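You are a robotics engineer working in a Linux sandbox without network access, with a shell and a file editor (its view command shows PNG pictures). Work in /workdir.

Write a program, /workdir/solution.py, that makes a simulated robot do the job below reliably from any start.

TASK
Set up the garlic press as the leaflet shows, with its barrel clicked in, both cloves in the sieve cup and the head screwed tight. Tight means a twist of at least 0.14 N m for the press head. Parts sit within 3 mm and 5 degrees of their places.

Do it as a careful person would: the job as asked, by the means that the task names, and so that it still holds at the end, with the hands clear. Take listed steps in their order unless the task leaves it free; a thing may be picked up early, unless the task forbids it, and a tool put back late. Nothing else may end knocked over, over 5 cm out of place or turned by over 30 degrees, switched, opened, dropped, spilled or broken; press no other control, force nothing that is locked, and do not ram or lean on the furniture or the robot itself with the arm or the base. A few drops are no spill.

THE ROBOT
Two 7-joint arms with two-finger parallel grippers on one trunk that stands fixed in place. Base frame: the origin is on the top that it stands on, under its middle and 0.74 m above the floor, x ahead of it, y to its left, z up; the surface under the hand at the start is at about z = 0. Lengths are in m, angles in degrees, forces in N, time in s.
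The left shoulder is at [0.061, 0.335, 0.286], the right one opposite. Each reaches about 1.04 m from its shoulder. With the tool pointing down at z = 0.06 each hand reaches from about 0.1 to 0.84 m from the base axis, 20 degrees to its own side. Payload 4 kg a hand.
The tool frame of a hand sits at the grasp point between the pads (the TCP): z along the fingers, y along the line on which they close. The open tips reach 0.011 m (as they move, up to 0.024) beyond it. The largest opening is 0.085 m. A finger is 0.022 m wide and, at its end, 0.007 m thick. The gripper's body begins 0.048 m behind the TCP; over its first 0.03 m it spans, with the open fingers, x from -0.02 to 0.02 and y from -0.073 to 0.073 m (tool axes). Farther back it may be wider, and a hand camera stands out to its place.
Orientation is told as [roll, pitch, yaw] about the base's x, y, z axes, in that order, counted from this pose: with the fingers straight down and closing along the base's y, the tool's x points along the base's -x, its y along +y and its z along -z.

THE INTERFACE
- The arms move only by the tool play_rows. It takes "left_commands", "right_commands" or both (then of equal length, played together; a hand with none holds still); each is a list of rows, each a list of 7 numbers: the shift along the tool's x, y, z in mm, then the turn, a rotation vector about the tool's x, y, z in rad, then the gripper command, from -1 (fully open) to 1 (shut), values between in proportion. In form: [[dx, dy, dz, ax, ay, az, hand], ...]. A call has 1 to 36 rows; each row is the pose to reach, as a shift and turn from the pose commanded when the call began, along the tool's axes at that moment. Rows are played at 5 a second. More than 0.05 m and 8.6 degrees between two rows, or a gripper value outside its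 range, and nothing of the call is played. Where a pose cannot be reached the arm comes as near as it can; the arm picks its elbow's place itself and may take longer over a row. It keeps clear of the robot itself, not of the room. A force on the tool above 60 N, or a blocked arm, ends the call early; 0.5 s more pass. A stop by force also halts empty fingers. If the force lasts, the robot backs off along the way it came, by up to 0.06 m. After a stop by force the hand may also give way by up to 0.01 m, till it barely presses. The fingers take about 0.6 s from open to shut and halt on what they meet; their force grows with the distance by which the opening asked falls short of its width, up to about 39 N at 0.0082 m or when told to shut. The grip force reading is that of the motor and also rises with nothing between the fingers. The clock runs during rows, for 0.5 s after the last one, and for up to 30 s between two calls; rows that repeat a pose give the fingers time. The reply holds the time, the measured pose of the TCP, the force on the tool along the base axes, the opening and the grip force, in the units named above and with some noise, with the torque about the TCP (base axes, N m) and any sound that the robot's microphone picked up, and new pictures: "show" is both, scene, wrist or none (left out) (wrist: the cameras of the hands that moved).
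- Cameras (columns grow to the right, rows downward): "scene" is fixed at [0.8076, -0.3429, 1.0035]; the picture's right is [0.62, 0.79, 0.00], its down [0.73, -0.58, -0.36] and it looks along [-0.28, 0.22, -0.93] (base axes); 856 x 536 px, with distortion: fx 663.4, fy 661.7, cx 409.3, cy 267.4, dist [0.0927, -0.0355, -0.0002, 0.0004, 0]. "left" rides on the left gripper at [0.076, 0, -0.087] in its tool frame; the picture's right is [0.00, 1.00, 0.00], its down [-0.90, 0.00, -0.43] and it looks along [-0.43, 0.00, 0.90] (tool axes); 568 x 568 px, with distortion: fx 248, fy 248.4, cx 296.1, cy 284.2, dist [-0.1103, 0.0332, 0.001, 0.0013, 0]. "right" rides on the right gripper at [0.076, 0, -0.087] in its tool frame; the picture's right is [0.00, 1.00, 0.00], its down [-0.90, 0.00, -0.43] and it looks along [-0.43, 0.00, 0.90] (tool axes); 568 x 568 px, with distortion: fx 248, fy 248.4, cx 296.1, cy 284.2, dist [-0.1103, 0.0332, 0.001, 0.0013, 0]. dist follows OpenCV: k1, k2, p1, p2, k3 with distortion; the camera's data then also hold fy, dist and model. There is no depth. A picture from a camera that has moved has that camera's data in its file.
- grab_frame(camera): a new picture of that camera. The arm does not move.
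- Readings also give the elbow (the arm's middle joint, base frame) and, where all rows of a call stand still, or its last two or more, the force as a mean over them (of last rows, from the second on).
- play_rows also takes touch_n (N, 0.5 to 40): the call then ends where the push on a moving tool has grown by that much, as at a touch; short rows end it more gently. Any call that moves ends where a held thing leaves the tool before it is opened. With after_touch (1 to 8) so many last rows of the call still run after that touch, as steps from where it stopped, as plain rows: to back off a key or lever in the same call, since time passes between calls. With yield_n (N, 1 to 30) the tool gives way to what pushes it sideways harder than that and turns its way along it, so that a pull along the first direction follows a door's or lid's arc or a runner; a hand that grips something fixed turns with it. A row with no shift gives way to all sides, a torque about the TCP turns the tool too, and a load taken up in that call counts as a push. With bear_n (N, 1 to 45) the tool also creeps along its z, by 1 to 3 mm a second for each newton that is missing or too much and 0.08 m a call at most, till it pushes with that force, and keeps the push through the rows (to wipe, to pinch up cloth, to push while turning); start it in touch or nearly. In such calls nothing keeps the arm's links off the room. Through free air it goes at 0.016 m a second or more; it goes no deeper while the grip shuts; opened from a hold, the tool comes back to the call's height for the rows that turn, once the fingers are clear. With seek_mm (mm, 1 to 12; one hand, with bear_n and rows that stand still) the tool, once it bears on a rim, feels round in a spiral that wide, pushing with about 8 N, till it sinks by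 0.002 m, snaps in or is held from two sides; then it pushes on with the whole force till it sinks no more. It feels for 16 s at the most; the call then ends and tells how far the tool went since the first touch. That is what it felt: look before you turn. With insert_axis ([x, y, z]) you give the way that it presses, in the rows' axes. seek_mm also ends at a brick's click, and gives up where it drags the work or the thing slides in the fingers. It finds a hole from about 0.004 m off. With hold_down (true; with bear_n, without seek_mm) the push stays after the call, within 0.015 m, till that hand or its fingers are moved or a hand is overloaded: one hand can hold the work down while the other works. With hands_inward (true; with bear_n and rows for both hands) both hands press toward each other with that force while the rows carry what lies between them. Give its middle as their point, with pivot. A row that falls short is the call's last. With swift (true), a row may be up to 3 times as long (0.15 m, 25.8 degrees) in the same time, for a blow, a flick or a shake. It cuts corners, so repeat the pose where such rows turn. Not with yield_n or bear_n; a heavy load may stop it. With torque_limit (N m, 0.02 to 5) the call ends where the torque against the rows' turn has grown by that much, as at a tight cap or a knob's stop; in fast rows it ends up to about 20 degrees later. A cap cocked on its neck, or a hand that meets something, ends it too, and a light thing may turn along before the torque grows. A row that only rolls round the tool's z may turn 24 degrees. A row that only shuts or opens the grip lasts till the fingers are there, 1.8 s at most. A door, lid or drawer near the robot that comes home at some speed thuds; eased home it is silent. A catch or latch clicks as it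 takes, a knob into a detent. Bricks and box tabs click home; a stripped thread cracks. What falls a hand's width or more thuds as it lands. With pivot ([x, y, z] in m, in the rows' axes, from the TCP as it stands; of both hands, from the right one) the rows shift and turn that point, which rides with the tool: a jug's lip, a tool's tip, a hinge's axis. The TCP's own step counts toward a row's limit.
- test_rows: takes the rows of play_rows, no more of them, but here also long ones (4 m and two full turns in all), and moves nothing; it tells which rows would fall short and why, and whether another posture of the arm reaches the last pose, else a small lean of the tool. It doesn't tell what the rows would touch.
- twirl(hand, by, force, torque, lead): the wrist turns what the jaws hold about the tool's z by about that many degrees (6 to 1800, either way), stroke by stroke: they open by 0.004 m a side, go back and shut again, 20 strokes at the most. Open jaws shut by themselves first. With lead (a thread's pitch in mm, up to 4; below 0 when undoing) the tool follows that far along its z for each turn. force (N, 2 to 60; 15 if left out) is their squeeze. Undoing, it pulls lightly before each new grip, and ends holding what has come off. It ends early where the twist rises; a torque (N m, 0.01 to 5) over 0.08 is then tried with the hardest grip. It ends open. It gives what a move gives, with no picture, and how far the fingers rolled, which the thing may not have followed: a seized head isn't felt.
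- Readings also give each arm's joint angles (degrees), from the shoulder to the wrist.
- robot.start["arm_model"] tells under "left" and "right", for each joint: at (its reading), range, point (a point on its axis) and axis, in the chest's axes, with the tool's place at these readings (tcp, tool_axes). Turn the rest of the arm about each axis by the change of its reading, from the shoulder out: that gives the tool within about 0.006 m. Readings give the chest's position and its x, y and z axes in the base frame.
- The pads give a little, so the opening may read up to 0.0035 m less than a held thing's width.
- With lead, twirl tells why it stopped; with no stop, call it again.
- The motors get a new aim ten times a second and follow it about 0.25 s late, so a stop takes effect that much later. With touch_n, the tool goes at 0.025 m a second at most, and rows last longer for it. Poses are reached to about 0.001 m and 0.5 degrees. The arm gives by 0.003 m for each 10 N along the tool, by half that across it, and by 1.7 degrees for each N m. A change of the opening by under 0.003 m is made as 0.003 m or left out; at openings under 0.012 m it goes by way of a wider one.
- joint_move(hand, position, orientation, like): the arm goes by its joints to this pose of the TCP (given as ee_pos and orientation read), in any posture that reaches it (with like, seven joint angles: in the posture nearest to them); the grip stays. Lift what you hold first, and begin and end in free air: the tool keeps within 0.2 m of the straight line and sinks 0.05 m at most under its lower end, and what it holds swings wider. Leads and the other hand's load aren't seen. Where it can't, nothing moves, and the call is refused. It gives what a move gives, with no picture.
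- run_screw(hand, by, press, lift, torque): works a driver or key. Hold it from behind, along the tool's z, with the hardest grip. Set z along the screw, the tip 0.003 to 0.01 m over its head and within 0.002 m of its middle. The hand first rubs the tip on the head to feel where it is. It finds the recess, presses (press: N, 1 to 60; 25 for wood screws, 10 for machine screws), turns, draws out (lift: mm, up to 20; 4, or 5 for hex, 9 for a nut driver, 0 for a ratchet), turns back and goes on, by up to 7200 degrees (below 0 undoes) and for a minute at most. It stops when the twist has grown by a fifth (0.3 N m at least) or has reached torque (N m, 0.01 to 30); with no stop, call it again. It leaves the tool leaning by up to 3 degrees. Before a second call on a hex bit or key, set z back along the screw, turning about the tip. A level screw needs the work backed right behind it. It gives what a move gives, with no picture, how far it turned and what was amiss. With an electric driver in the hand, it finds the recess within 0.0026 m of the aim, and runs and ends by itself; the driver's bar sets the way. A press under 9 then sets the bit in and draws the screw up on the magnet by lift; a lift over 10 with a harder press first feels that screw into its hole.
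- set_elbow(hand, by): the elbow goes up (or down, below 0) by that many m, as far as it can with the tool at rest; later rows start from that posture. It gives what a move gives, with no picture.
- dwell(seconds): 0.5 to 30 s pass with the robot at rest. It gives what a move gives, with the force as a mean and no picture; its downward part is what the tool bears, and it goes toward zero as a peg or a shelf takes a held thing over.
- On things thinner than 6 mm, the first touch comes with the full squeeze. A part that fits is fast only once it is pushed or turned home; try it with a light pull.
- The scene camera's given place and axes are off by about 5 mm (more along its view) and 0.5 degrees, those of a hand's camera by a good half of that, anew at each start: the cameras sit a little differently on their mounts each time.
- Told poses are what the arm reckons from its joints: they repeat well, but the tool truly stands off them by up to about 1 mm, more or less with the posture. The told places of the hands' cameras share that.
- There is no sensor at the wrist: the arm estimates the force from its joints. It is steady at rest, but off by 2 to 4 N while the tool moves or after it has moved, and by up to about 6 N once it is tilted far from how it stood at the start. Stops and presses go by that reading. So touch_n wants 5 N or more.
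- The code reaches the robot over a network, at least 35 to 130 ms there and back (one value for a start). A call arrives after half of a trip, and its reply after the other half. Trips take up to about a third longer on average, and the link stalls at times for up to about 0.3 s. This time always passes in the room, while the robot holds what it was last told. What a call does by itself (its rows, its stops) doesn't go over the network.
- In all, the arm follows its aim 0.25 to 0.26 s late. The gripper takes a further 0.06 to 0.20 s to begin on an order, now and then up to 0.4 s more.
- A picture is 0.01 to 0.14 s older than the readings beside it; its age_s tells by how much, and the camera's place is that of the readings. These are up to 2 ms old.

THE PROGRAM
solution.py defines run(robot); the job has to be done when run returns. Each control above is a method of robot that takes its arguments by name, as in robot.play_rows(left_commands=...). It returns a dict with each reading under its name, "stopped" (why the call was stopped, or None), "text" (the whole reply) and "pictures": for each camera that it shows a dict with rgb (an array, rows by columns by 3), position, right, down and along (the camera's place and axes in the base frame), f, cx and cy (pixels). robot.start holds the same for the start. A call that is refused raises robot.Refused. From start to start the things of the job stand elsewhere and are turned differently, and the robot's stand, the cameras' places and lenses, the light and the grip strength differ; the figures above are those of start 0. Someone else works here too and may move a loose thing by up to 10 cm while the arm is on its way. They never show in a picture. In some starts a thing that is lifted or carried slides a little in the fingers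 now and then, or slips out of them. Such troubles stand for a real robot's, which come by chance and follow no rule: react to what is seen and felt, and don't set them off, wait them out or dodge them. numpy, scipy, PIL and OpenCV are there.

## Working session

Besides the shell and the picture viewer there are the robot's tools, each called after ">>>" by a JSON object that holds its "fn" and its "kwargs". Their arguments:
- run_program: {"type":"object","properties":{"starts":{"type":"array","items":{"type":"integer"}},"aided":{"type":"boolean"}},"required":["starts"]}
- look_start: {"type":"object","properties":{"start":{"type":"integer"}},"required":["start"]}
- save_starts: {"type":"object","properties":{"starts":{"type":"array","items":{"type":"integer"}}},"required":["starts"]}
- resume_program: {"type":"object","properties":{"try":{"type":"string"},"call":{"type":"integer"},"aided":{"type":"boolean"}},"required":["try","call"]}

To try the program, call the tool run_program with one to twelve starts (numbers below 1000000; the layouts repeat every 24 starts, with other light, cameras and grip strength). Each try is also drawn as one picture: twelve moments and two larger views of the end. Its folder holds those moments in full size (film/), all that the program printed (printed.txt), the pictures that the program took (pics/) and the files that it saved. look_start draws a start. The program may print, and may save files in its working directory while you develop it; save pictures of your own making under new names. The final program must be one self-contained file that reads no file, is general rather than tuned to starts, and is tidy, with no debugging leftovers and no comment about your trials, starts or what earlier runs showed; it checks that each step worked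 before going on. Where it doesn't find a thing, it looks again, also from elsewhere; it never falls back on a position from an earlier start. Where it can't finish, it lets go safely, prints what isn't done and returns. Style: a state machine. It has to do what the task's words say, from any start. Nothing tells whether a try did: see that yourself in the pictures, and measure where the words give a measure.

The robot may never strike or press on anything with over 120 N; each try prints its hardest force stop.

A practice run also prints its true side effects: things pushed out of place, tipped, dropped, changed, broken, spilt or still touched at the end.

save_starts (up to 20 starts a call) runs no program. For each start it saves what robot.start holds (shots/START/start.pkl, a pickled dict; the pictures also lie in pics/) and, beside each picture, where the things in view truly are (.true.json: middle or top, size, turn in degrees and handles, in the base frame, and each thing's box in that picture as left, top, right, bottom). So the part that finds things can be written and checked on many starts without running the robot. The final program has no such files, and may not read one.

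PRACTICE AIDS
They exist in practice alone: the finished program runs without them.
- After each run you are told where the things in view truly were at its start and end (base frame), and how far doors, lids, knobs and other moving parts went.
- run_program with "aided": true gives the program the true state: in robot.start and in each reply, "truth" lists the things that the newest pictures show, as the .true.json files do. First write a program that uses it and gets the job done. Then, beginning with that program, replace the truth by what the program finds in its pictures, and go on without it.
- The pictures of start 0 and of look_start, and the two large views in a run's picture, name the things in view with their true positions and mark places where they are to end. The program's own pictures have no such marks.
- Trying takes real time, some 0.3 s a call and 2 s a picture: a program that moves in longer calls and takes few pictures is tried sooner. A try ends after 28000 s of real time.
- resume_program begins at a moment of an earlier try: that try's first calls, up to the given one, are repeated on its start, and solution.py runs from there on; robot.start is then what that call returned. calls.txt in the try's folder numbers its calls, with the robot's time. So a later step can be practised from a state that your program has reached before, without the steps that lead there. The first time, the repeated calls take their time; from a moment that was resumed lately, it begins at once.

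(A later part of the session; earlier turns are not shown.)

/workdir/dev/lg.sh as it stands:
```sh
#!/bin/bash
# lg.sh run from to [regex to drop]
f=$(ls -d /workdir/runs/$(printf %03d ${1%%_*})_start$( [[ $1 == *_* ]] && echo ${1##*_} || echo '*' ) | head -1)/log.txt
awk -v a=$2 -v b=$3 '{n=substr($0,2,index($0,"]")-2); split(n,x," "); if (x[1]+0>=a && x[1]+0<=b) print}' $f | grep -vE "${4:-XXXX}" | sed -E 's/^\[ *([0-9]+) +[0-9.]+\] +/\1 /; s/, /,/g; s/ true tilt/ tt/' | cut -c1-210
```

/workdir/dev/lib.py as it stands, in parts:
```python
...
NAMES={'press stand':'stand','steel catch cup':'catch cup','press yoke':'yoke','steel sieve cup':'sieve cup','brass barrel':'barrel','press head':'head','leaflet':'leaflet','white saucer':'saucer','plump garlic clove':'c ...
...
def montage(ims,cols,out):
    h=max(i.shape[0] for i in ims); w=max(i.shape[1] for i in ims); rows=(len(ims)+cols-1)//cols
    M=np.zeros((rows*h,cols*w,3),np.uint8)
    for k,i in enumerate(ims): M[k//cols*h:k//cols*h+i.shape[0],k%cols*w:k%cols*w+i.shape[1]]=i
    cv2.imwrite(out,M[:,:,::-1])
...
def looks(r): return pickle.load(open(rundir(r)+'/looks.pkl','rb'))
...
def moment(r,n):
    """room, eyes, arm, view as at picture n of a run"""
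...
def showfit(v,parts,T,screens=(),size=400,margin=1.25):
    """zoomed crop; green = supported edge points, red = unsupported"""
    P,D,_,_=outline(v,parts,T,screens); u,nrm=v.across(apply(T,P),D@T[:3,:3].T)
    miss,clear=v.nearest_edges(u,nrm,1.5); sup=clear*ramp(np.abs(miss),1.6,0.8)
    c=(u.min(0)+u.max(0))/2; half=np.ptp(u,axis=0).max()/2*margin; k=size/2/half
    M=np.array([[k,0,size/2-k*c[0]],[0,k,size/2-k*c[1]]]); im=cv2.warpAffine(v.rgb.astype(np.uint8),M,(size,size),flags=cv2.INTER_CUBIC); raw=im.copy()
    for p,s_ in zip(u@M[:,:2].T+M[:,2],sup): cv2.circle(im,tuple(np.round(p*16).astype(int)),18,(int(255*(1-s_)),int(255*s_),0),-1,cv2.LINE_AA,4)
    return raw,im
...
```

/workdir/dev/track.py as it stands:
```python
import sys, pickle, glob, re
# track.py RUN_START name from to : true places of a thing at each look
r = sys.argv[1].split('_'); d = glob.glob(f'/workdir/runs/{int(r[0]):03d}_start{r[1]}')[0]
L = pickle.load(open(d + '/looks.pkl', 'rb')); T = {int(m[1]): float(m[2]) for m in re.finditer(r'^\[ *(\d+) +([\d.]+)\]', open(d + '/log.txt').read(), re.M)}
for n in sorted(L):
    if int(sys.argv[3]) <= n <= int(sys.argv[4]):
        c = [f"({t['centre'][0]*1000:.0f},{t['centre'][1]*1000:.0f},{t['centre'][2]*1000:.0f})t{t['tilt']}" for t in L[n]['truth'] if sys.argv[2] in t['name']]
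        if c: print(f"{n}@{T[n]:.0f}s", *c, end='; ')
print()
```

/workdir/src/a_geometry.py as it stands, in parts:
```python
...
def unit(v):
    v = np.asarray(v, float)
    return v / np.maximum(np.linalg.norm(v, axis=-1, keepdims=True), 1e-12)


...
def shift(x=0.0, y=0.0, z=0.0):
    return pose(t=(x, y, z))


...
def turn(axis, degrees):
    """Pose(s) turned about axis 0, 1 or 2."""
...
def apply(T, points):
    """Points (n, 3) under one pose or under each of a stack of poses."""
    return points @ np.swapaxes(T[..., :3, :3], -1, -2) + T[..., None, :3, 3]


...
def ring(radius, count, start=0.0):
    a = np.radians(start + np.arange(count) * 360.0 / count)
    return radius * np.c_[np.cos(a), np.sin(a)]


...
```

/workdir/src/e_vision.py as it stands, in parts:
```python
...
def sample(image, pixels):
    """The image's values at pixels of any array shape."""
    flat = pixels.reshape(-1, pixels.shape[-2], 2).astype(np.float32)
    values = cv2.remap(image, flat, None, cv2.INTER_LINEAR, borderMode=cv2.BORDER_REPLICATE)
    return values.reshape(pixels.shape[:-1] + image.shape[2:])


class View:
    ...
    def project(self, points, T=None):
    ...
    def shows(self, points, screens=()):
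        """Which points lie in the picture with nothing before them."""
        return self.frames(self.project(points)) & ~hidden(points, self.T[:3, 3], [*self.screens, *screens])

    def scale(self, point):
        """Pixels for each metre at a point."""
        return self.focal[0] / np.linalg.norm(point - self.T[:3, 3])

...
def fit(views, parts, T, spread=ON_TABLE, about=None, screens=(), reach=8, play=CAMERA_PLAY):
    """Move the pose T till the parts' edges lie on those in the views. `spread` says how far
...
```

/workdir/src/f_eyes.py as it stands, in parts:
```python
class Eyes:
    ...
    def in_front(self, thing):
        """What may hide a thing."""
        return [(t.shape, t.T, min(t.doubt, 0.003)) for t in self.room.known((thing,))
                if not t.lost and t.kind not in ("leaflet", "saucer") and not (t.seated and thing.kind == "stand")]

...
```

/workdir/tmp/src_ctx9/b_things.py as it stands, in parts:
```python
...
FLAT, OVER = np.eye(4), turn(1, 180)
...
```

>>> {"fn": "run_program", "kwargs": {"starts": [21,22,33,42], "aided": true}}

```text
start 21: the program ran to its end; ended at 681 s after 433 calls; force stops 0; side effects: none; picture: runs/039_start21/film.png
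truly, at the start (base frame, m): press stand middle [0.528, -0.009, 0.044], turned -166.0 degrees; steel catch cup middle [0.472, -0.313, 0.016], turned -166.0 degrees; press yoke middle [0.549, -0.159, 0.005], turned -172.0 degrees; steel sieve cup middle [0.768, -0.116, 0.022], turned -177.0 degrees; plump garlic clove middle [0.25, -0.144, 0.011], turned -5.0 degrees; plump garlic clove middle [0.287, -0.143, 0.011], turned 11.0 degrees; brass barrel middle [0.759, -0.244, 0.029], turned -30.0 degrees; press head middle [0.922, 0.004, 0.027], turned 103.0 degrees; leaflet middle [0.629, 0.202, 0.133], turned 6.0 degrees; white saucer middle [0.27, -0.144, 0.008], turned 2.0 degrees
truly, at the end (base frame, m): press stand middle [0.528, -0.009, 0.044], turned -166.0 degrees; steel catch cup middle [0.62, -0.179, 0.016], turned -116.0 degrees; press yoke middle [0.539, -0.059, 0.021], turned -166.0 degrees; steel sieve cup middle [0.768, -0.116, 0.022], turned -177.0 degrees; plump garlic clove middle [0.25, -0.144, 0.011], turned -5.0 degrees; plump garlic clove middle [0.287, -0.143, 0.011], turned 11.0 degrees; brass barrel middle [0.759, -0.244, 0.029], turned -30.0 degrees; press head middle [0.922, 0.004, 0.027], turned 103.0 degrees
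drop catch cup 27
29:carry: the catch cup slipped out of the fingers
drop yoke 48
50:carry: the yoke slipped out of the fingers
60:check: the yoke doesn't sit where it should
65:inspect: the falling yoke may have knocked the catch cup out of its ring
73:check: the catch cup doesn't sit where it should
Not done: the catch cup is not in place; the yoke is not in place; the barrel is not in place; the sieve cup is not in place; the first clove is not in place; the second clove is not in place; the head is not in place; the barrel is not clicked in; the head is not tight. Last trouble: the catch cup doesn't sit where it should
calls 433 robot 680s cpu 169s wall 633s

start 22: the program ran to its end; ended at 1576 s after 773 calls; force stops 0; side effects: none; picture: runs/039_start22/film.png
truly, at the start (base frame, m): press stand middle [0.259, 0.055, 0.044], turned 81.0 degrees; steel catch cup middle [0.198, 0.24, 0.016], turned 87.0 degrees; press yoke middle [0.344, -0.212, 0.005], turned -73.0 degrees; steel sieve cup middle [0.232, -0.096, 0.022], turned 54.0 degrees; plump garlic clove middle [0.257, 0.422, 0.011], turned -70.0 degrees; plump garlic clove middle [0.274, 0.388, 0.011], turned -54.0 degrees; brass barrel middle [0.085, -0.149, 0.029], turned 159.0 degrees; press head middle [0.126, -0.006, 0.027], turned -40.0 degrees; leaflet middle [0.567, 0.181, 0.133], turned -72.0 degrees; white saucer middle [0.266, 0.404, 0.008], turned -63.0 degrees
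truly, at the end (base frame, m): press stand middle [0.253, 0.114, 0.044], turned 84.0 degrees; steel catch cup middle [0.252, 0.114, 0.031], turned 76.0 degrees; press yoke middle [0.253, 0.114, 0.075], turned -96.0 degrees; brass barrel middle [0.253, 0.114, 0.087], turned -155.0 degrees; press head middle [0.252, 0.131, 0.145], turned -95.0 degrees
14:inspect: the views of the stand don't agree
drop catch cup 38
40:carry: the catch cup slipped out of the fingers
drop barrel 99
101:fit: the barrel slipped out of the fingers
113:check: the barrel doesn't sit where it should
drop sieve cup 169
171:carry: the sieve cup slipped out of the fingers
drop second clove 247
249:carry: the second clove slipped out of the fingers
drop head 268
270:carry: the head slipped out of the fingers
328:fit: the head won't go in
371:fit: the head won't go in
415:fit: the head won't go in
459:fit: the head won't go in
503:fit: the head won't go in
549:fit: the head won't go in
592:fit: the head won't go in
635:fit: the head won't go in
680:fit: the head won't go in
724:fit: the head won't go in
768:fit: the head won't go in
Not done: the head is not in place; the head is not tight. Last trouble: the head won't go in
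calls 773 robot 1576s cpu 287s wall 2688s

start 33: the program ran to its end; ended at 778 s after 374 calls; force stops 0; side effects: press head is still touched; picture: runs/039_start33/film.png
truly, at the start (base frame, m): press stand middle [0.226, 0.09, 0.044], turned -93.0 degrees; steel catch cup middle [0.103, 0.041, 0.016], turned 174.0 degrees; press yoke middle [0.364, -0.171, 0.005], turned -98.0 degrees; steel sieve cup middle [0.362, 0.17, 0.022], turned 178.0 degrees; plump garlic clove middle [0.196, 0.291, 0.011], turned -97.0 degrees; plump garlic clove middle [0.196, 0.253, 0.011], turned -81.0 degrees; brass barrel middle [0.142, -0.075, 0.029], turned 176.0 degrees; press head middle [0.245, -0.279, 0.027], turned 42.0 degrees; leaflet middle [0.556, 0.125, 0.133], turned -81.0 degrees; white saucer middle [0.196, 0.271, 0.008], turned -89.0 degrees
truly, at the end (base frame, m): press stand middle [0.226, 0.09, 0.044], turned -93.0 degrees; press yoke middle [0.226, 0.09, 0.075], turned -93.0 degrees; steel sieve cup middle [0.226, 0.09, 0.083], turned 22.0 degrees; plump garlic clove middle [0.221, 0.089, 0.07], turned -138.0 degrees; plump garlic clove middle [0.235, 0.093, 0.07], turned 27.0 degrees; brass barrel middle [0.226, 0.09, 0.087], turned -153.0 degrees; press head middle [0.1, -0.266, 0.023], turned -132.0 degrees
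22:approach: the catch cup or a neighbour has moved
drop catch cup 38
40:carry: the catch cup slipped out of the fingers
59:carry: the yoke slipped out of the fingers
100:carry: the barrel slipped out of the fingers
drop barrel 139
141:fit: the barrel slipped out of the fingers
175:grasp: the sieve cup slipped out of the fingers
202:inspect: the sieve cup has moved
205:inspect: the sieve cup has moved
drop second clove 290
292:carry: the second clove slipped out of the fingers
drop head 312
314:carry: the head slipped out of the fingers
333:carry: the head slipped out of the fingers
343:plan: there is no way to take the head
348:plan: there is no way to take the head
353:plan: there is no way to take the head
358:plan: there is no way to take the head
363:plan: there is no way to take the head
368:plan: there is no way to take the head
373:plan: there is no way to take the head
Not done: the head is not in place; the head is not tight. Last trouble: there is no way to take the head
calls 374 robot 778s cpu 218s wall 768s

start 42: the program ran to its end; ended at 519 s after 284 calls; force stops 0; side effects: none; picture: runs/039_start42/film.png
truly, at the start (base frame, m): press stand middle [0.599, -0.177, 0.044], turned 6.0 degrees; steel catch cup middle [0.492, -0.058, 0.016], turned -139.0 degrees; press yoke middle [0.662, 0.01, 0.005], turned 168.0 degrees; steel sieve cup middle [0.873, -0.221, 0.022], turned 61.0 degrees; plump garlic clove middle [0.305, -0.218, 0.011], turned -46.0 degrees; plump garlic clove middle [0.335, -0.241, 0.011], turned -30.0 degrees; brass barrel middle [0.496, 0.032, 0.029], turned -19.0 degrees; press head middle [0.781, -0.315, 0.027], turned 75.0 degrees; leaflet middle [0.569, 0.215, 0.133], turned -5.0 degrees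; white saucer middle [0.321, -0.231, 0.008], turned -38.0 degrees
truly, at the end (base frame, m): press stand middle [0.599, -0.177, 0.044], turned 6.0 degrees; steel catch cup middle [0.599, -0.177, 0.031], turned -92.0 degrees; press yoke middle [0.6, -0.177, 0.075], turned -174.0 degrees; plump garlic clove middle [0.591, -0.175, 0.07], turned 130.0 degrees; plump garlic clove middle [0.603, -0.183, 0.07], turned -55.0 degrees; brass barrel middle [0.6, -0.177, 0.087], turned 4.0 degrees; press head middle [0.6, -0.177, 0.14], turned -177.0 degrees
33:fit: the catch cup slipped out of the fingers
75:grasp: the barrel slipped out of the fingers
92:grasp: the barrel slipped out of the fingers
drop second clove 192
194:carry: the second clove slipped out of the fingers
The garlic press is set up.
calls 284 robot 519s cpu 109s wall 584s
```

```bash
cd /workdir; dev/lg.sh 39_21 46 130 '\] +(play|joint|pic|STATE (NEXT|RECOVER))|follow stand True' | cut -c1-160 | head -50; grep -c . runs/039_start21/log.txt; grep STATE runs/039_start21/log.txt | awk '{print $(NF-2)}' | sort | uniq -c | sort -rn | head -5; dev/py dev/track.py 39_21 catch 46 433 | head -20
```

```text
47 STATE CARRY yoke
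48 DROPTEST yoke (538.0,-37.1,114.9) lean0.1 yaw12.6
50 TROUBLE carry Dropped('the yoke slipped out of the fingers')
53 STATE CHECK yoke
56 follow stand False m0.31 s1.00 M0.7 (528.6,-8.4,0.0) lean0.0 yaw13.4 d1.3   ERR[0.6 0.6 0. ] tt0 yaw-166.0
56 search stand m0.66 s1.00 M3.5 (528.5,-8.4,0.0) lean0.0 yaw13.4  ERR[0.5 0.6 0. ] tt0 yaw-166.0
56 measure yoke ['m0.09 s0.94 M-1.2 (2.9,0.9,0.0) lean0.0 yaw0.9']   ERR[-10.5  50.6  54. ] tt12 yaw-166.0
58 follow stand False m0.33 s1.00 M0.9 (528.3,-8.1,-0.0) lean0.0 yaw13.3 d1.1   ERR[0.3 0.9 0. ] tt0 yaw-166.0
58 search stand m0.67 s1.00 M3.5 (528.3,-8.2,0.0) lean0.0 yaw13.3  ERR[0.3 0.8 0. ] tt0 yaw-166.0
58 measure yoke ['m0.11 s0.94 M-1.0 (0.5,0.1,0.0) lean0.0 yaw0.7']   ERR[-10.7  50.8  54. ] tt12 yaw-166.0
60 follow stand False m0.31 s1.00 M0.7 (528.3,-8.3,0.0) lean0.0 yaw13.3 d1.1   ERR[0.3 0.7 0. ] tt0 yaw-166.0
60 search stand m0.63 s1.00 M3.3 (528.3,-8.3,0.0) lean0.0 yaw13.3  ERR[0.3 0.7 0. ] tt0 yaw-166.0
60 measure yoke ['m0.04 s0.93 M-1.5 (1.3,0.3,0.0) lean0.0 yaw-0.8']   ERR[-10.7  50.7  54. ] tt12 yaw-166.0
60 TROUBLE check Trouble("the yoke doesn't sit where it should")
61 STATE SEARCH yoke
63 search yoke m0.75 s0.81 M3.2 (538.5,-58.3,19.0) lean10.3 yaw14.2  ERR[-0.5  0.7 -2. ] tt12 yaw-166.0
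63 STATE INSPECT yoke
65 search yoke m0.81 s0.93 M4.1 (539.2,-58.4,19.0) lean10.3 yaw14.4  ERR[ 0.2  0.6 -2. ] tt12 yaw-166.0
65 follow catch cup False m0.27 s0.96 M0.2 (526.5,-11.3,15.0) lean0.0 yaw58.2 d0.0   ERR[  8.5 -45.3  -3. ] tt12 yaw-114.0
65 TROUBLE inspect Trouble('the falling yoke may have knocked the catch cup out of its ring')
66 STATE CHECK catch cup
69 measure catch cup ['m0.10 s0.94 M-1.7 (0.5,-2.4,0.0) lean0.0 yaw0.0']   ERR[ 10.6 -42.9  -3. ] tt12 yaw-114.0
71 measure catch cup ['m0.25 s0.95 M0.0 (-0.7,-3.4,0.0) lean0.0 yaw0.0']   ERR[ 10.5 -42.4  -3. ] tt12 yaw-114.0
73 measure catch cup ['m0.13 s0.94 M-1.3 (-0.3,1.8,0.0) lean0.0 yaw-0.0']   ERR[ 10.5 -42.6  -3. ] tt12 yaw-114.0
73 TROUBLE check Trouble("the catch cup doesn't sit where it should")
74 STATE SEARCH catch cup
76 search catch cup m0.78 s0.98 M6.2 (518.6,37.5,15.0) lean0.0 yaw-0.0  ERR[ 0.6  3.5 -3. ] tt12 yaw-114.0
76 STATE INSPECT catch cup
78 search catch cup m0.75 s0.99 M5.6 (518.0,36.2,15.0) lean0.0 yaw-0.0  ERR[ 0.   2.2 -3. ] tt12 yaw-114.0
78 STATE PLAN catch cup
78 plan right w53 a0 tilt0 c0.4+1.4 STAGE (620.0,-180.0,0.0) lean0.0 yaw-0.0
78 STATE APPROACH catch cup
82 follow catch cup True m0.54 s0.97 M3.4 (518.9,35.6,15.0) lean0.0 yaw-0.0 d0.9   ERR[ 0.9  1.6 -3. ] tt12 yaw-114.0
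84 follow catch cup True m0.47 s0.99 M2.6 (519.0,34.8,15.0) lean0.0 yaw-0.0 d0.8   ERR[ 1.   0.8 -3. ] tt12 yaw-114.0
84 STATE GRASP catch cup
88 STATE CARRY catch cup
90 STATE SET_DOWN catch cup
91 in_hand True m0.64 s0.80 M3.7 m0.43 s0.80 M1.7 vs nominal [-2.3  0.  -1.8  0.  10.8  0. ] (621.8,-184.1,37.0) lean10.7 yaw0.2   ERR[ 1.3  0.5 -1.3] tt12 yaw-
91 follow stand None m0.00 s0.00 M0.0 (528.2,-8.4,0.0) lean0.0 yaw13.4 d0.7   ERR[0.2 0.6 0. ] tt0 yaw-166.0
93 STATE RELEASE catch cup
95 STATE INSPECT catch cup
97 search catch cup m0.68 s1.00 M5.1 (620.5,-180.5,0.0) lean0.0 yaw0.0  ERR[0.5 0.5 0. ] tt0 yaw-115.0
97 STATE PLAN catch cup
97 plan right w53 a0 tilt0 c0.2+0.8 STAGE (620.0,-180.0,0.0) lean0.0 yaw0.0
97 STATE APPROACH catch cup
101 follow catch cup True m0.65 s1.00 M4.8 (620.4,-180.4,0.0) lean0.0 yaw0.0 d0.9   ERR[0.4 0.6 0. ] tt0 yaw-115.0
103 follow stand None m0.78 s0.05 M0.2 (530.4,-7.3,0.0) lean0.0 yaw13.5 d0.7   ERR[2.4 1.7 0. ] tt0 yaw-166.0
103 follow catch cup True m0.60 s1.00 M4.2 (620.3,-180.7,0.0) lean0.0 yaw0.0 d0.8   ERR[0.3 0.3 0. ] tt0 yaw-115.0
103 STATE GRASP catch cup
107 STATE CARRY catch cup
869
     23 NEXT
     22 PLAN
     22 INSPECT
     21 GRASP
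     21 CARRY
56@116s (518,34,34)t12; 58@122s (518,34,34)t12; 60@131s (518,34,34)t12; 63@137s (518,34,34)t12; 65@144s (518,34,34)t12; 69@153s (518,34,34)t12; 71@160s (518,34,34)t12; 73@166s (518,34,34)t12; 76@171s (518,34,34)t12; 78@184s (518,34,34)t12; 82@200s (518,34,34)t12; 84@202s (518,34,34)t12; 91@212s (619,-182,54)t12; 97@221s (620,-181,16)t0; 101@227s (620,-181,16)t0; 103@229s (620,-181,16)t0; 109@237s (619,-180,50)t0; 115@246s (621,-181,16)t0; 119@251s (621,-181,16)t0; 121@253s (621,-181,16)t0; 126@260s (620,-180,51)t0; 132@269s (620,-180,16)t0; 136@274s (620,-180,16)t0; 138@276s (620,-180,16)t0; 144@284s (620,-180,51)t0; 150@293s (620,-180,16)t0; 154@298s (620,-180,16)t0; 156@300s (620,-180,16)t0; 161@307s (620,-179,51)t0; 167@316s (621,-180,16)t0; 171@322s (621,-180,16)t0; 173@324s (621,-180,16)t0; 178@331s (621,-180,51)t0; 184@340s (620,-180,16)t0; 188@345s (620,-180,16)t0; 190@348s (620,-180,16)t0; 196@355s (619,-180,51)t0; 202@364s (621,-181,16)t0; 206@370s (621,-181,16)t0; 208@372s (621,-181,16)t0; 213@378s (621,-181,51)t0; 219@387s (620,-180,16)t0; 223@393s (620,-180,16)t0; 225@395s (620,-180,16)t0; 231@403s (619,-180,51)t0; 237@412s (620,-180,16)t0; 241@417s (620,-180,16)t0; 243@420s (620,-180,16)t0; 248@426s (620,-180,51)t0; 254@435s (620,-180,16)t0; 258@441s (620,-180,16)t0; 260@443s (620,-180,16)t0; 266@450s (620,-180,51)t0; 272@459s (620,-181,16)t0; 276@464s (620,-181,16)t0; 278@467s (620,-181,16)t0; 284@474s (620,-180,51)t0; 290@483s (621,-181,16)t0; 294@489s (621,-181,16)t0; 296@491s (621,-181,16)t0; 302@498s (619,-180,51)t0; 308@507s (619,-180,16)t0; 312@512s (619,-180,16)t0; 314@515s (619,-180,16)t0; 320@522s (620,-180,50)t0; 326@531s (621,-180,16)t0; 330@537s (621,-180,16)t0; 332@539s (621,-180,16)t0; 337@546s (621,-179,51)t0; 343@554s (620,-180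,16)t0; 347@560s (620,-180,16)t0; 349@562s (620,-180,16)t0; 355@570s (619,-180,51)t0; 361@578s (619,-180,16)t0; 365@584s (619,-180,16)t0; 367@586s (619,-180,16)t0; 373@593s (619,-181,51)t0; 379@602s (620,-180,16)t0; 383@608s (620,-180,16)t0; 385@610s (620,-180,16)t0; 390@617s (620,-179,51)t0; 396@626s (620,-180,16)t0; 400@632s (620,-180,16)t0; 402@634s (620,-180,16)t0; 408@642s (619,-180,52)t0; 414@650s (620,-180,16)t0; 418@656s (620,-180,16)t0; 420@659s (620,-180,16)t0; 426@666s (619,-181,51)t0; 432@676s (620,-179,16)t0; 
```

```bash
cd /workdir && sed -i 's/print(\(.*\))$/print(\1)/' dev/track.py; dev/lg.sh 39_22 165 330 '\] +(play|joint|pic|STATE (NEXT|RECOVER|CARRY|GRASP|APPROACH|PLAN|RELEASE))|follow stand True' | cut -c1-150 | head -75
```

```text
169 DROPTEST sieve cup (248.1,-55.3,110.6) lean0.1 yaw4.6
171 TROUBLE carry Dropped('the sieve cup slipped out of the fingers')
172 STATE SEARCH sieve cup
174 search sieve cup  (273.0,-139.0,20.0) lean90.0 yaw-73.6  ERR[-0.8 -0.1  0. ] tt90 yaw17.0
174 STATE INSPECT sieve cup
176 search sieve cup  (273.3,-137.8,20.0) lean90.0 yaw-73.8  ERR[-0.5  1.1  0. ] tt90 yaw17.0
176 plan right w40 a45 tilt45 c3.2+3.0 SEAT (251.9,113.9,88.0) lean0.0 yaw-51.5
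182 follow sieve cup True m0.62 s1.00 M3.5 (272.7,-137.5,20.0) lean90.0 yaw-73.1 d1.3   ERR[-0.9  1.4  0. ] tt90 yaw17.0
184 follow sieve cup True m0.57 s1.00 M3.1 (272.3,-136.9,20.0) lean90.0 yaw-72.9 d1.3   ERR[-1.3  2.1  0. ] tt90 yaw17.0
191 STATE FIT sieve cup
192 in_hand True m0.85 s0.79 M4.2 m0.83 s0.79 M4.2 vs nominal [ 0.2 -0.   0.5  0.   0.2  0. ] (250.9,114.6,141.0) lean0.3 yaw-51.5   ERR[-0.  -0.5 -2.
194 in_hand True m0.84 s0.79 M4.2 m0.83 s0.79 M4.2 vs nominal [ 0.2 -0.   0.5  0.   0.2  0. ] (252.4,113.9,130.3) lean0.4 yaw-51.5   ERR[ 0.3 -0.  -1.
196 STATE FASTEN sieve cup
198 STATE CHECK sieve cup
201 measure sieve cup ['m0.80 s0.66 M3.5 (-0.0,-0.1,0.0) lean0.0 yaw-0.0']   ERR[-0.1 -0.7 -0. ] tt180 yaw-172.0
201 STATE INSPECT first clove
204 follow stand None m0.00 s0.00 M0.0 (252.9,113.3,0.0) lean0.0 yaw84.0 d1.2   ERR[ 0.9 -0.7  0. ] tt0 yaw84.0
204 search first clove m0.85 s1.00 M2.0 (274.3,387.4,11.2) lean0.0 yaw-152.3  ERR[ 0.3 -0.6  0.2] tt9 yaw-54.0
204 plan left w14 a15 tilt15 c3.0+1.6 SEAT (252.9,113.3,122.0) lean0.0 yaw159.0
210 follow first clove True m0.71 s1.00 M1.7 (272.9,388.8,11.2) lean0.0 yaw-152.1 d1.1   ERR[-1.1  0.8  0.2] tt9 yaw-54.0
212 follow stand None m0.34 s0.38 M0.6 (254.3,113.5,0.0) lean0.0 yaw83.4 d1.2   ERR[ 2.3 -0.5  0. ] tt0 yaw84.0
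212 follow first clove True m0.72 s1.00 M2.1 (273.0,388.9,11.2) lean0.0 yaw-152.4 d0.9   ERR[-1.   0.9  0.2] tt9 yaw-54.0
219 STATE FIT first clove
223 STATE FASTEN first clove
225 STATE CHECK first clove
228 garlic 0.304
228 garlic 0.304
228 STATE INSPECT second clove
230 search second clove m0.85 s1.00 M2.5 (256.6,422.4,11.2) lean0.0 yaw-167.1  ERR[-0.4  0.4  0.2] tt9 yaw-70.0
230 plan left w14 a15 tilt15 c3.4+1.6 SEAT (252.0,114.1,122.0) lean0.0 yaw158.4
234 follow second clove True m0.78 s1.00 M2.0 (255.5,422.4,11.2) lean0.0 yaw-167.1 d1.1   ERR[-1.5  0.4  0.2] tt9 yaw-70.0
236 follow second clove True m0.70 s1.00 M2.0 (256.5,423.0,11.2) lean0.0 yaw-168.9 d0.9   ERR[-0.5  1.   0.2] tt9 yaw-70.0
247 DROPTEST second clove (251.2,114.4,147.9) lean0.2 yaw158.4
249 TROUBLE carry Dropped('the second clove slipped out of the fingers')
252 STATE CHECK second clove
255 garlic 0.564
255 garlic 0.564
255 STATE INSPECT head
257 search head m0.68 s1.00 M3.7 (95.6,-23.3,27.0) lean90.0 yaw30.1  ERR[-0.2  0.3  0. ] tt90 yaw-40.0
257 plan left w25 a60 tilt30 c2.3+4.9 STAGE (331.2,-82.3,7.0) lean15.0 yaw15.0
261 follow head True m0.62 s1.00 M2.2 (96.3,-23.9,27.0) lean90.0 yaw31.5 d0.9   ERR[0.1 0.4 0. ] tt90 yaw-40.0
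263 follow stand None m0.84 s0.04 M0.4 (253.6,115.1,0.0) lean0.0 yaw83.8 d1.1   ERR[1.6 1.1 0. ] tt0 yaw84.0
263 follow head True m0.71 s1.00 M3.8 (96.2,-23.4,27.0) lean90.0 yaw30.6 d0.7   ERR[0.3 0.4 0. ] tt90 yaw-40.0
268 DROPTEST head (274.1,-17.9,125.3) lean33.9 yaw24.1
270 TROUBLE carry Dropped('the head slipped out of the fingers')
271 STATE SEARCH head
273 search head m0.72 s0.90 M4.2 (122.9,-22.8,23.2) lean86.0 yaw-177.0  ERR[-3.   3.4 -1.3] tt90 yaw-87.0
273 STATE INSPECT head
275 search head m0.76 s0.92 M4.8 (125.1,-23.2,23.0) lean88.7 yaw-175.9  ERR[-0.8  2.3 -3.2] tt90 yaw-87.0
275 plan left w54 a90 tilt23 c5.1+5.0 STAGE (197.5,-80.0,13.5) lean30.0 yaw-146.3
280 follow head True m0.82 s0.96 M4.5 (127.4,-23.6,23.0) lean88.7 yaw-176.3 d1.0   ERR[ 1.5  2.2 -3.2] tt90 yaw-87.0
282 follow head True m0.68 s0.97 M3.4 (127.8,-23.7,23.0) lean88.7 yaw-176.4 d0.8   ERR[ 1.9  2.1 -3.2] tt90 yaw-87.0
287 STATE SET_DOWN head
288 in_hand True m0.85 s0.81 M4.0 m0.58 s0.82 M2.3 vs nominal [ 1.3 -0.  -2.7 -0.  -0.2  0. ] (199.5,-79.5,51.3) lean30.3 yaw-146.3   ERR[-0.2  0.5 -0
288 follow stand None m0.88 s0.06 M0.6 (254.3,114.1,0.0) lean0.0 yaw83.4 d1.1   ERR[2.3 0.1 0. ] tt0 yaw84.0
292 STATE INSPECT head
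294 search head m0.76 s1.00 M3.9 (199.0,-77.2,0.0) lean0.0 yaw34.2  ERR[ 0.  -0.2  0. ] tt0 yaw-145.0
294 plan left w54 a0 tilt0 c1.4+1.8 SEAT (252.4,113.9,109.0) lean0.0 yaw83.5
298 follow head True m0.76 s1.00 M4.4 (199.1,-77.3,0.0) lean0.0 yaw34.1 d0.9   ERR[ 0.1 -0.3  0. ] tt0 yaw-145.0
300 follow stand None m0.64 s0.05 M0.3 (254.0,112.7,0.0) lean0.0 yaw84.1 d1.1   ERR[ 2.  -1.3  0. ] tt0 yaw84.0
300 follow head True m0.80 s1.00 M4.6 (199.2,-77.3,0.0) lean0.0 yaw34.4 d0.8   ERR[ 0.2 -0.3  0. ] tt0 yaw-145.0
306 STATE FIT head
307 in_hand True m0.78 s0.66 M2.9 m0.81 s0.66 M3.0 vs nominal [ 0.   0.   0.3 -0.  -0.1  0. ] (252.2,114.5,140.9) lean0.2 yaw83.2   ERR[ 0.3  0.5 -0.1
309 in_hand True m0.79 s0.67 M3.0 m0.77 s0.66 M2.8 vs nominal [ 0.   0.   0.3 -0.  -0.1  0. ] (252.2,113.6,129.5) lean0.1 yaw83.7   ERR[ 0.2  0.6 -0.5
313 in_hand True m0.79 s0.66 M3.0 m0.79 s0.66 M2.9 vs nominal [ 0.   0.   0.3 -0.  -0.1  0. ] (252.6,114.1,140.8) lean0.2 yaw83.4   ERR[-0.5  0.2 -0.2
315 in_hand True m0.77 s0.66 M2.9 m0.77 s0.66 M2.8 vs nominal [ 0.   0.   0.3 -0.  -0.1  0. ] (253.2,113.5,129.9) lean0.1 yaw83.4   ERR[ 0.2  0.6 -0.1
321 in_hand True m0.72 s0.68 M2.7 m0.69 s0.66 M2.4 vs nominal [ 0.   0.   0.3 -0.  -0.1  0. ] (249.2,113.2,139.8) lean0.4 yaw83.0   ERR[ 0.5  1.2 -0.2
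323 in_hand True m0.69 s0.67 M2.5 m0.67 s0.66 M2.3 vs nominal [ 0.   0.   0.3 -0.  -0.1  0. ] (253.4,113.1,129.8) lean0.4 yaw83.5   ERR[ 0.3  0.9 -0.2
328 TROUBLE fit Trouble("the head won't go in")
330 STATE SET_DOWN head
```

```bash
cd /workdir && dev/lg.sh 39_33 308 374 '\] +(pic|STATE (NEXT|RECOVER|CARRY|GRASP|APPROACH|PLAN|RELEASE))|follow stand' | cut -c1-170 | head -52
```

```text
308 play_ r 2  [243.2,-251.2,57.2] [-20.8,-42.8,-53.7] F [-0.7,2.8,0.4] Mz 0.11 w 0.041 0.0 q7 23.6 
309 play_ r 3 {'touch_n': 9} [247.2,-271.8,37.9] [-20.9,-43.3,-53.6] F [-0.5,2.6,0.5] Mz 0.04 w 0.041 0.0 q7 20.7 
310 play_ r 3  [247.1,-271.7,38.2] [-20.9,-43.3,-53.6] F [-2.2,3.8,1.8] Mz 0.12 w 0.0257 50.9 q7 20.8 
311 play_ r 4  [247.5,-272.0,72.7] [-20.8,-43.3,-53.7] F [-1.8,3.3,-2.7] Mz -0.1 w 0.0257 50.7 q7 24.2 
312 joint r 0  [177.2,-249.3,89.2] [-40.0,-6.4,-39.1] F [0.0,-0.2,-3.6] Mz -0.22 w 0.0257 50.5 q7 61.7 
312 DROPTEST head (180.3,-282.8,63.0) lean62.5 yaw109.9
313 play_ r 3  [176.9,-249.6,89.2] [-40.0,-6.4,-39.1] F [-0.9,0.5,-0.4] Mz -0.1 w 0.0374 0.1 q7 61.7 
314 play_ r 3  [176.9,-249.6,89.1] [-40.0,-6.4,-39.1] F [-0.9,0.5,-0.2] Mz -0.08 w 0.0 41.1 q7 61.7 
314 TROUBLE carry Dropped('the head slipped out of the fingers')
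315 play_ r 3  [187.0,-233.4,111.8] [-40.0,-6.4,-39.1] F [-2.1,-0.2,-2.3] Mz 0.0 w 0.0 41.3 q7 63.7 
316 play_ r 3  [197.3,-216.6,135.0] [-40.0,-6.4,-39.1] F [-1.1,0.7,-0.3] Mz -0.08 w 0.0 41.5 q7 65.4 
317 play_ r 3  [207.6,-200.2,157.5] [-40.0,-6.4,-39.1] F [-1.4,-0.8,-1.4] Mz 0.02 w 0.0 41.6 q7 66.8 
318 play_ r 3  [207.6,-200.3,157.4] [-40.0,-6.4,-39.1] F [-1.5,-0.7,-1.3] Mz 0.03 w 0.085 0.1 q7 66.8 
318 STATE SEARCH head
319 joint r 0  [191.6,-267.3,275.1] [0.0,4.9,-29.9] F [-0.9,1.0,-1.7] Mz -0.31 w 0.085 0.1 q7 134.0 
320 search head m0.63 s1.00 M3.9 (182.9,-250.2,30.5) lean112.0 yaw126.2  ERR[ 0.7 -0.   0.4] tt112 yaw36.0
320 STATE INSPECT head
321 joint r 0  [234.2,-224.6,128.8] [-0.3,20.1,0.0] F [-1.4,2.0,-0.4] Mz 0.06 w 0.085 0.1 q7 145.8 
322 search head m0.88 s1.00 M6.4 (181.9,-249.7,25.4) lean111.9 yaw126.2  ERR[-0.3  0.5 -4.7] tt112 yaw36.0
322 plan right w54 a75 tilt40 c5.4+5.6 STAGE (127.8,-115.5,7.0) lean15.0 yaw-74.5
323 joint r 0  [162.0,-179.0,100.0] [-17.4,-36.4,-48.9] F [-0.2,2.5,1.3] Mz -0.06 w 0.085 0.0 q7 27.0 
324 play_ r 3  [161.9,-179.0,101.0] [-17.5,-36.4,-48.9] F [-1.1,3.0,0.2] Mz -0.03 w 0.0698 0.1 q7 27.0 
325 play_ r 2  [161.3,-178.1,100.0] [-17.5,-36.4,-48.9] F [-1.5,3.2,1.2] Mz 0.06 w 0.0698 0.1 q7 26.9 
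326 follow head False m0.36 s1.00 M0.9 (181.3,-251.4,25.4) lean111.9 yaw124.7 d0.9   ERR[-0.2 -0.7 -4.7] tt112 yaw36.0
326 search head m0.88 s1.00 M5.2 (183.4,-252.4,28.5) lean112.2 yaw126.2  ERR[ 1.2 -2.3 -1.7] tt112 yaw36.0
327 play_ r 4  [170.4,-212.6,65.1] [-17.5,-36.4,-48.9] F [-0.8,2.4,-0.1] Mz 0.08 w 0.0698 0.0 q7 24.0 
328 follow head True m0.87 s1.00 M5.2 (183.4,-251.9,28.5) lean112.2 yaw126.7 d1.8   ERR[ 1.1 -1.9 -1.7] tt112 yaw36.0
329 play_ r 2  [171.6,-220.1,56.0] [-17.1,-36.6,-48.7] F [-2.1,3.4,-0.4] Mz 0.12 w 0.0698 0.1 q7 22.5 
330 play_ r 3 {'touch_n': 9} [176.7,-236.4,34.2] [-17.1,-36.6,-48.7] F [-1.8,3.2,0.3] Mz 0.07 w 0.0698 0.1 q7 19.9 
331 play_ r 3  [176.7,-236.4,34.3] [-17.2,-36.6,-48.7] F [-1.5,3.2,0.1] Mz -0.02 w 0.0534 50.5 q7 20.0 
332 play_ r 4  [176.0,-236.5,69.0] [-17.1,-36.6,-48.7] F [-1.5,2.5,-2.7] Mz -0.23 w 0.0534 50.9 q7 23.1 
333 joint r 0  [171.3,-235.0,66.8] [-20.8,-31.7,-43.1] F [-1.7,3.1,-0.5] Mz 0.06 w 0.0047 2.7 q7 29.5 stopped (right hand): the held thing left the tool; the comm
333 TROUBLE carry Dropped('the head slipped out of the fingers')
334 play_ r 3  [171.3,-234.9,66.8] [-20.8,-31.7,-43.2] F [-1.3,3.6,-0.6] Mz 0.01 w 0.0168 0.1 q7 29.5 
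335 play_ r 3  [168.3,-216.8,91.3] [-20.8,-31.6,-43.2] F [-1.3,2.7,-0.7] Mz -0.27 w 0.0168 0.0 q7 32.2 
336 play_ r 3  [164.1,-198.7,114.8] [-20.8,-31.6,-43.2] F [-2.2,2.0,0.0] Mz -0.01 w 0.0168 0.0 q7 34.1 
337 play_ r 3  [164.0,-198.7,114.7] [-20.8,-31.7,-43.2] F [-2.0,2.2,0.1] Mz -0.03 w 0.085 0.1 q7 34.1 
337 STATE SEARCH head
338 joint r 0  [181.2,-231.5,254.1] [0.2,4.9,-15.2] F [-1.4,1.5,-0.7] Mz -0.28 w 0.085 0.1 q7 134.5 
339 search head m0.74 s0.85 M4.3 (127.2,-287.1,23.4) lean99.5 yaw143.4  ERR[-0.5 -0.5 -5.4] tt100 yaw-132.0
339 STATE INSPECT head
340 joint r 0  [183.7,-218.1,106.6] [0.1,35.0,30.0] F [-0.6,0.0,-1.2] Mz -0.05 w 0.085 0.0 q7 144.5 
341 search head m0.68 s0.86 M3.8 (125.3,-287.6,23.4) lean99.5 yaw143.0  ERR[-2.3 -0.8 -5.4] tt100 yaw-132.0
342 joint r 0  [507.2,-10.2,334.2] [-0.1,20.2,-74.9] F [0.2,0.9,0.2] Mz -0.23 w 0.085 0.0 q7 81.8 
343 TROUBLE plan Trouble('there is no way to take the head')
344 play_ r 3  [506.9,-10.2,334.0] [-0.1,20.2,-74.8] F [0.5,1.1,0.3] Mz -0.22 w 0.085 0.0 q7 81.9 
344 STATE INSPECT head
345 joint r 0  [181.9,-218.7,106.7] [-0.1,34.9,30.0] F [0.5,-0.5,-1.4] Mz -0.11 w 0.085 0.1 q7 143.0 
346 search head m0.68 s0.85 M3.8 (125.3,-287.9,23.4) lean99.5 yaw143.6  ERR[-2.5 -1.4 -5.4] tt100 yaw-132.0
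347 joint r 0  [442.4,-0.6,333.8] [0.1,19.9,-120.1] F [-0.6,2.4,-0.6] Mz -0.38 w 0.085 0.0 q7 27.1 
348 TROUBLE plan Trouble('there is no way to take the head')
349 play_ r 3  [442.3,-0.6,333.6] [0.0,19.9,-120.1] F [-0.6,2.2,-0.7] Mz -0.37 w 0.085 0.2 q7 27.1 
```

```bash
cd /workdir && cat > tmp/t.py <<'E'
from lib import *
ims=[]
for run,n in (('39_22',174),('39_22',176),('39_22',182),('39_22',184),('39_22',192),('39_22',201)):
    room,eyes,arm,v=moment(run,n); th=room.things['sieve cup']; t=[t for t in v.truth if NAMES.get(t['name'])=='sieve cup'][0]; sh=th.shape; c=np.array(t['centre'])
    T=shift(*c)@turn(2,t['yaw']+90)@turn(1,t['tilt'])@shift(*-sh.middle)
    T=fit([v],[(sh,FLAT)],T,screens=eyes.in_front(th),reach=5)[0].T
    for TT in (T,):
        nudges = 0.0005 * np.stack(np.meshgrid(range(-3, 4), range(-3, 4), [0]), -1).reshape(-1, 1, 3)
        shades = sample(v.detail, v.project(apply(TT, np.insert(ring(0.0137, 72), 2, 0, 1) + nudges)))[..., 0]
        print(n,'bottom faces',round(-unit(v.T[:3,3]-TT[:3,3])@TT[:3,2],2),'scale',round(v.scale(c)),'holes',round(np.abs(np.fft.rfft(shades)[:, 18]).max() / 72,3))
    ims+=showfit(v,[(sh,FLAT)],T,eyes.in_front(th))
montage(ims,4,'/workdir/tmp/m.png')
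E
dev/py tmp/t.py
```

```text
174 bottom faces -0.27 scale 735 holes 0.001
176 bottom faces 0.51 scale 1124 holes 0.028
182 bottom faces 0.92 scale 1099 holes 0.015
184 bottom faces 0.96 scale 1381 holes 0.026
192 bottom faces 0.99 scale 1685 holes 0.133
201 bottom faces 0.9 scale 1241 holes 0.062
```

View /workdir/tmp/m.png

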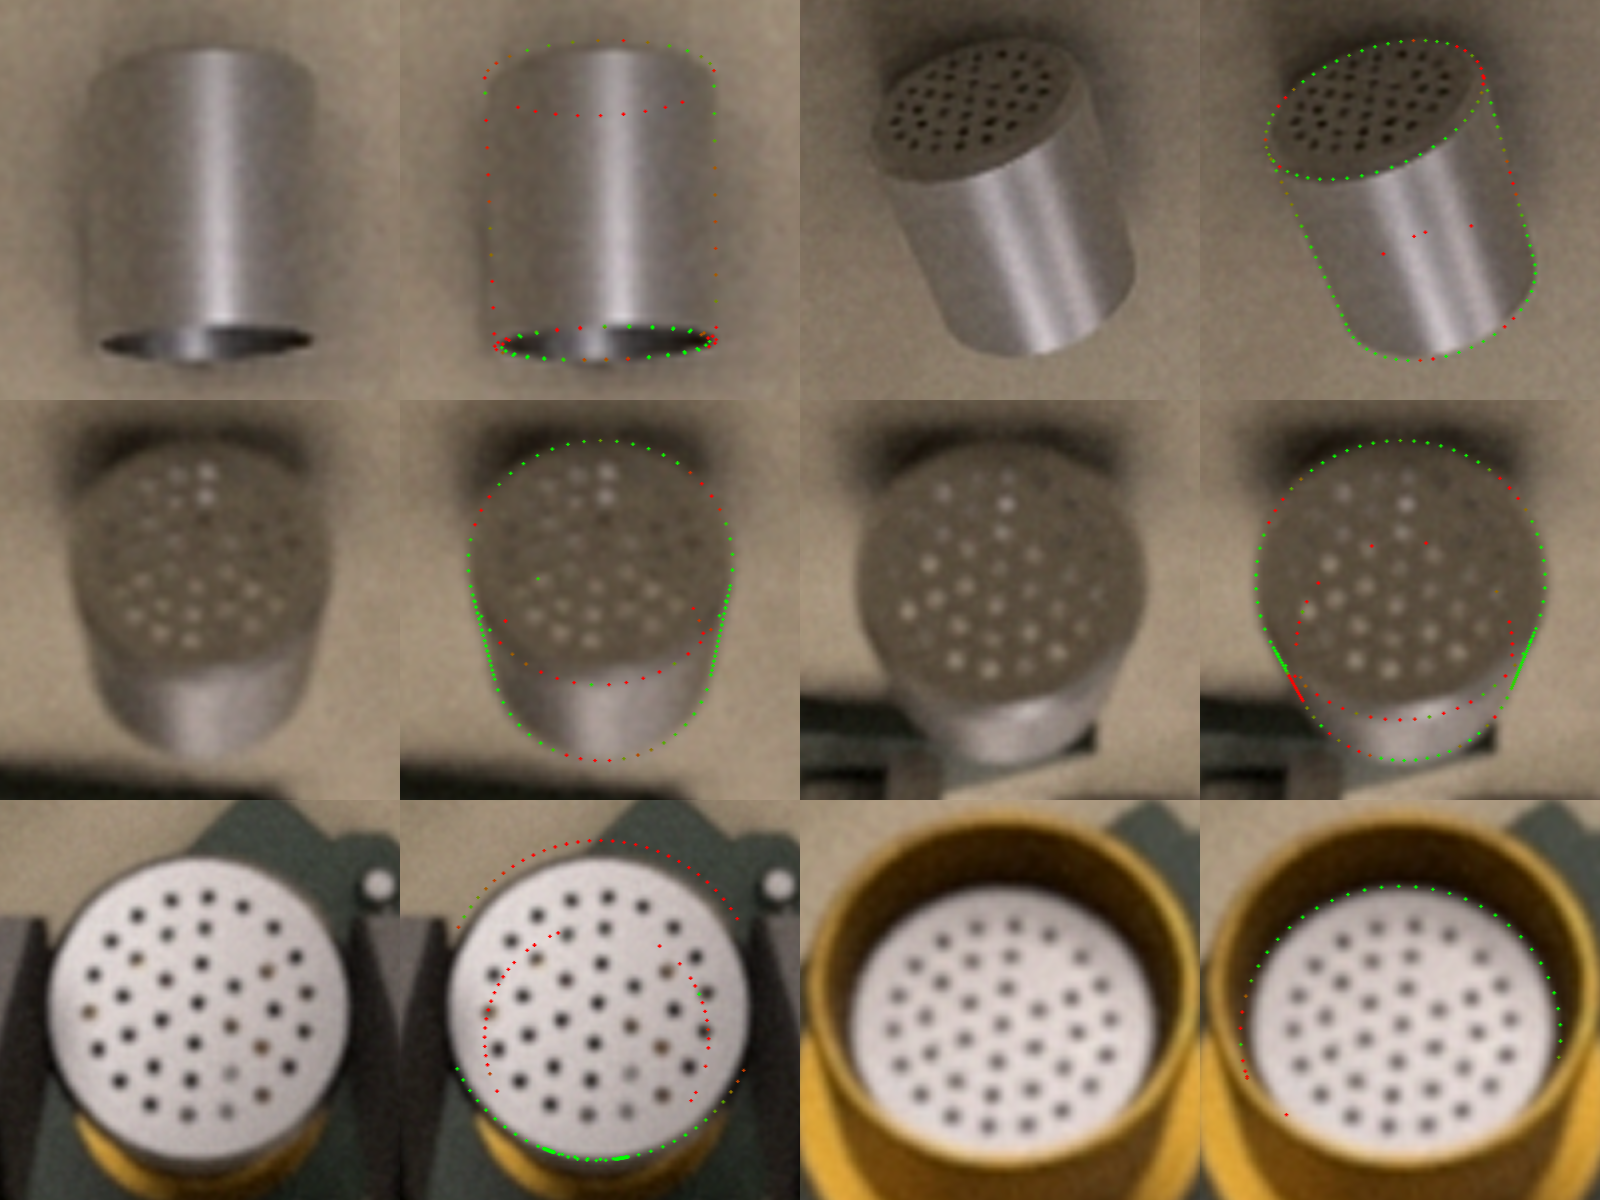

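```bash
cd /workdir && cat > dev/t_holes.py <<'E'
from lib import *
def feats(view,T):
    nudges=0.0005*np.stack(np.meshgrid(range(-3,4),range(-3,4),[0]),-1).reshape(-1,1,3)
    shades=sample(view.detail,view.project(apply(T,np.insert(ring(0.0137,72),2,0,1)+nudges)))[...,0]
    A=np.abs(np.fft.rfft(shades))/72; P=A**2
    return dict(amp=A[:,18].max(), snr=(A[:,18]/np.sqrt(P[:,np.r_[8:15,22:29]].mean(1)+1e-6)).max(), band=np.sqrt(P[:,16:21].mean(1)/(P[:,np.r_[7:14,23:30]].mean(1)+1e-6)).max())
rows=[]
for d in sorted(glob.glob('/workdir/runs/03[6-9]_*')):
    L=looks(d)
    for n,l in L.items():
        ts=[t for t in l['truth'] if t['name']=='steel sieve cup']
        if not ts or l['side']=='scene' or l['things']['sieve cup']['seated']: continue
        t=ts[0]; c=np.array(t['centre'])
        if np.linalg.norm(c-l['T'][:3,3])>0.42 or t['tilt']<5 and n%2: continue
        room,eyes,arm,v=moment(d,n); th=room.things['sieve cup']; sh=th.shape
        if not v.shows(c[None])[0]: continue
        T=shift(*c)@turn(2,t['yaw']+90)@turn(1,t['tilt'])@shift(*-sh.middle)
        f=fit([v],[(sh,FLAT)],T,spread=np.array([.003,.003,0,0,0,.1]),screens=eyes.in_front(th),reach=4)[0]
        if f.match<0.3: continue
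        mouth=unit(v.T[:3,3]-c)@f.T[:3,2]>0; B=f.T@shift(z=0.044)@OVER if mouth else f.T
        cos=-unit(v.T[:3,3]-B[:3,3])@B[:3,2]
        rows.append((d[-12:],n,t['tilt'],'mouth' if mouth else 'bottom',round(cos,2),round(v.scale(c)/1000,2),feats(v,B)))
for k in ('amp','snr','band'):
    print(k,'mouth',np.round(np.percentile([r[-1][k] for r in rows if r[3]=='mouth'],[50,90,99,100]),3),sum(r[3]=='mouth' for r in rows))
for r in rows:
    if r[3]=='bottom' and r[4]>0.25: print(*r[:-1],*[f'{k}={x:.3f}' for k,x in r[-1].items()])
E
time dev/py dev/t_holes.py
```

```text
amp mouth [0.003 0.014 0.022 0.069] 228
snr mouth [ 1.243  2.653  4.161 14.644] 228
band mouth [0.917 2.148 2.874 9.164] 228
/038_start21 252 90 bottom 0.28 1.13 amp=0.005 snr=2.941 band=1.816
/038_start22 207 90 bottom 0.26 0.63 amp=0.001 snr=0.478 band=0.353
/038_start33 196 90 bottom 0.58 1.15 amp=0.057 snr=13.690 band=9.543
/038_start33 198 90 bottom 0.68 1.43 amp=0.122 snr=24.764 band=17.754
/038_start33 208 180 bottom 0.97 0.73 amp=0.045 snr=13.296 band=7.008
/038_start33 210 180 bottom 0.91 1.13 amp=0.129 snr=39.972 band=17.081
/038_start33 214 180 bottom 0.93 1.13 amp=0.121 snr=29.634 band=17.510
/038_start33 216 180 bottom 0.88 1.42 amp=0.155 snr=33.258 band=19.548
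/038_start33 223 180 bottom 0.79 1.78 amp=0.146 snr=17.338 band=11.193
/038_start33 225 180 bottom 0.8 1.78 amp=0.173 snr=18.564 band=10.383
/039_start22 176 90 bottom 0.51 1.12 amp=0.031 snr=10.843 band=5.433
/039_start22 182 90 bottom 0.92 1.1 amp=0.015 snr=3.127 band=1.901
/039_start22 184 90 bottom 0.96 1.38 amp=0.026 snr=3.985 band=2.873
/039_start22 192 179 bottom 0.99 1.68 amp=0.129 snr=37.983 band=22.819
/039_start22 194 179 bottom 0.99 1.68 amp=0.137 snr=40.960 band=24.985
/039_start33 202 90 bottom 0.71 1.13 amp=0.002 snr=0.848 band=0.636
/039_start33 208 90 bottom 0.44 1.13 amp=0.002 snr=0.927 band=0.765
/039_start33 212 90 bottom 0.58 1.13 amp=0.002 snr=1.189 band=0.605
/039_start33 214 90 bottom 0.67 1.43 amp=0.003 snr=1.604 band=1.214
real	2m23.266s
user	2m53.902s
sys	0m2.896s
```

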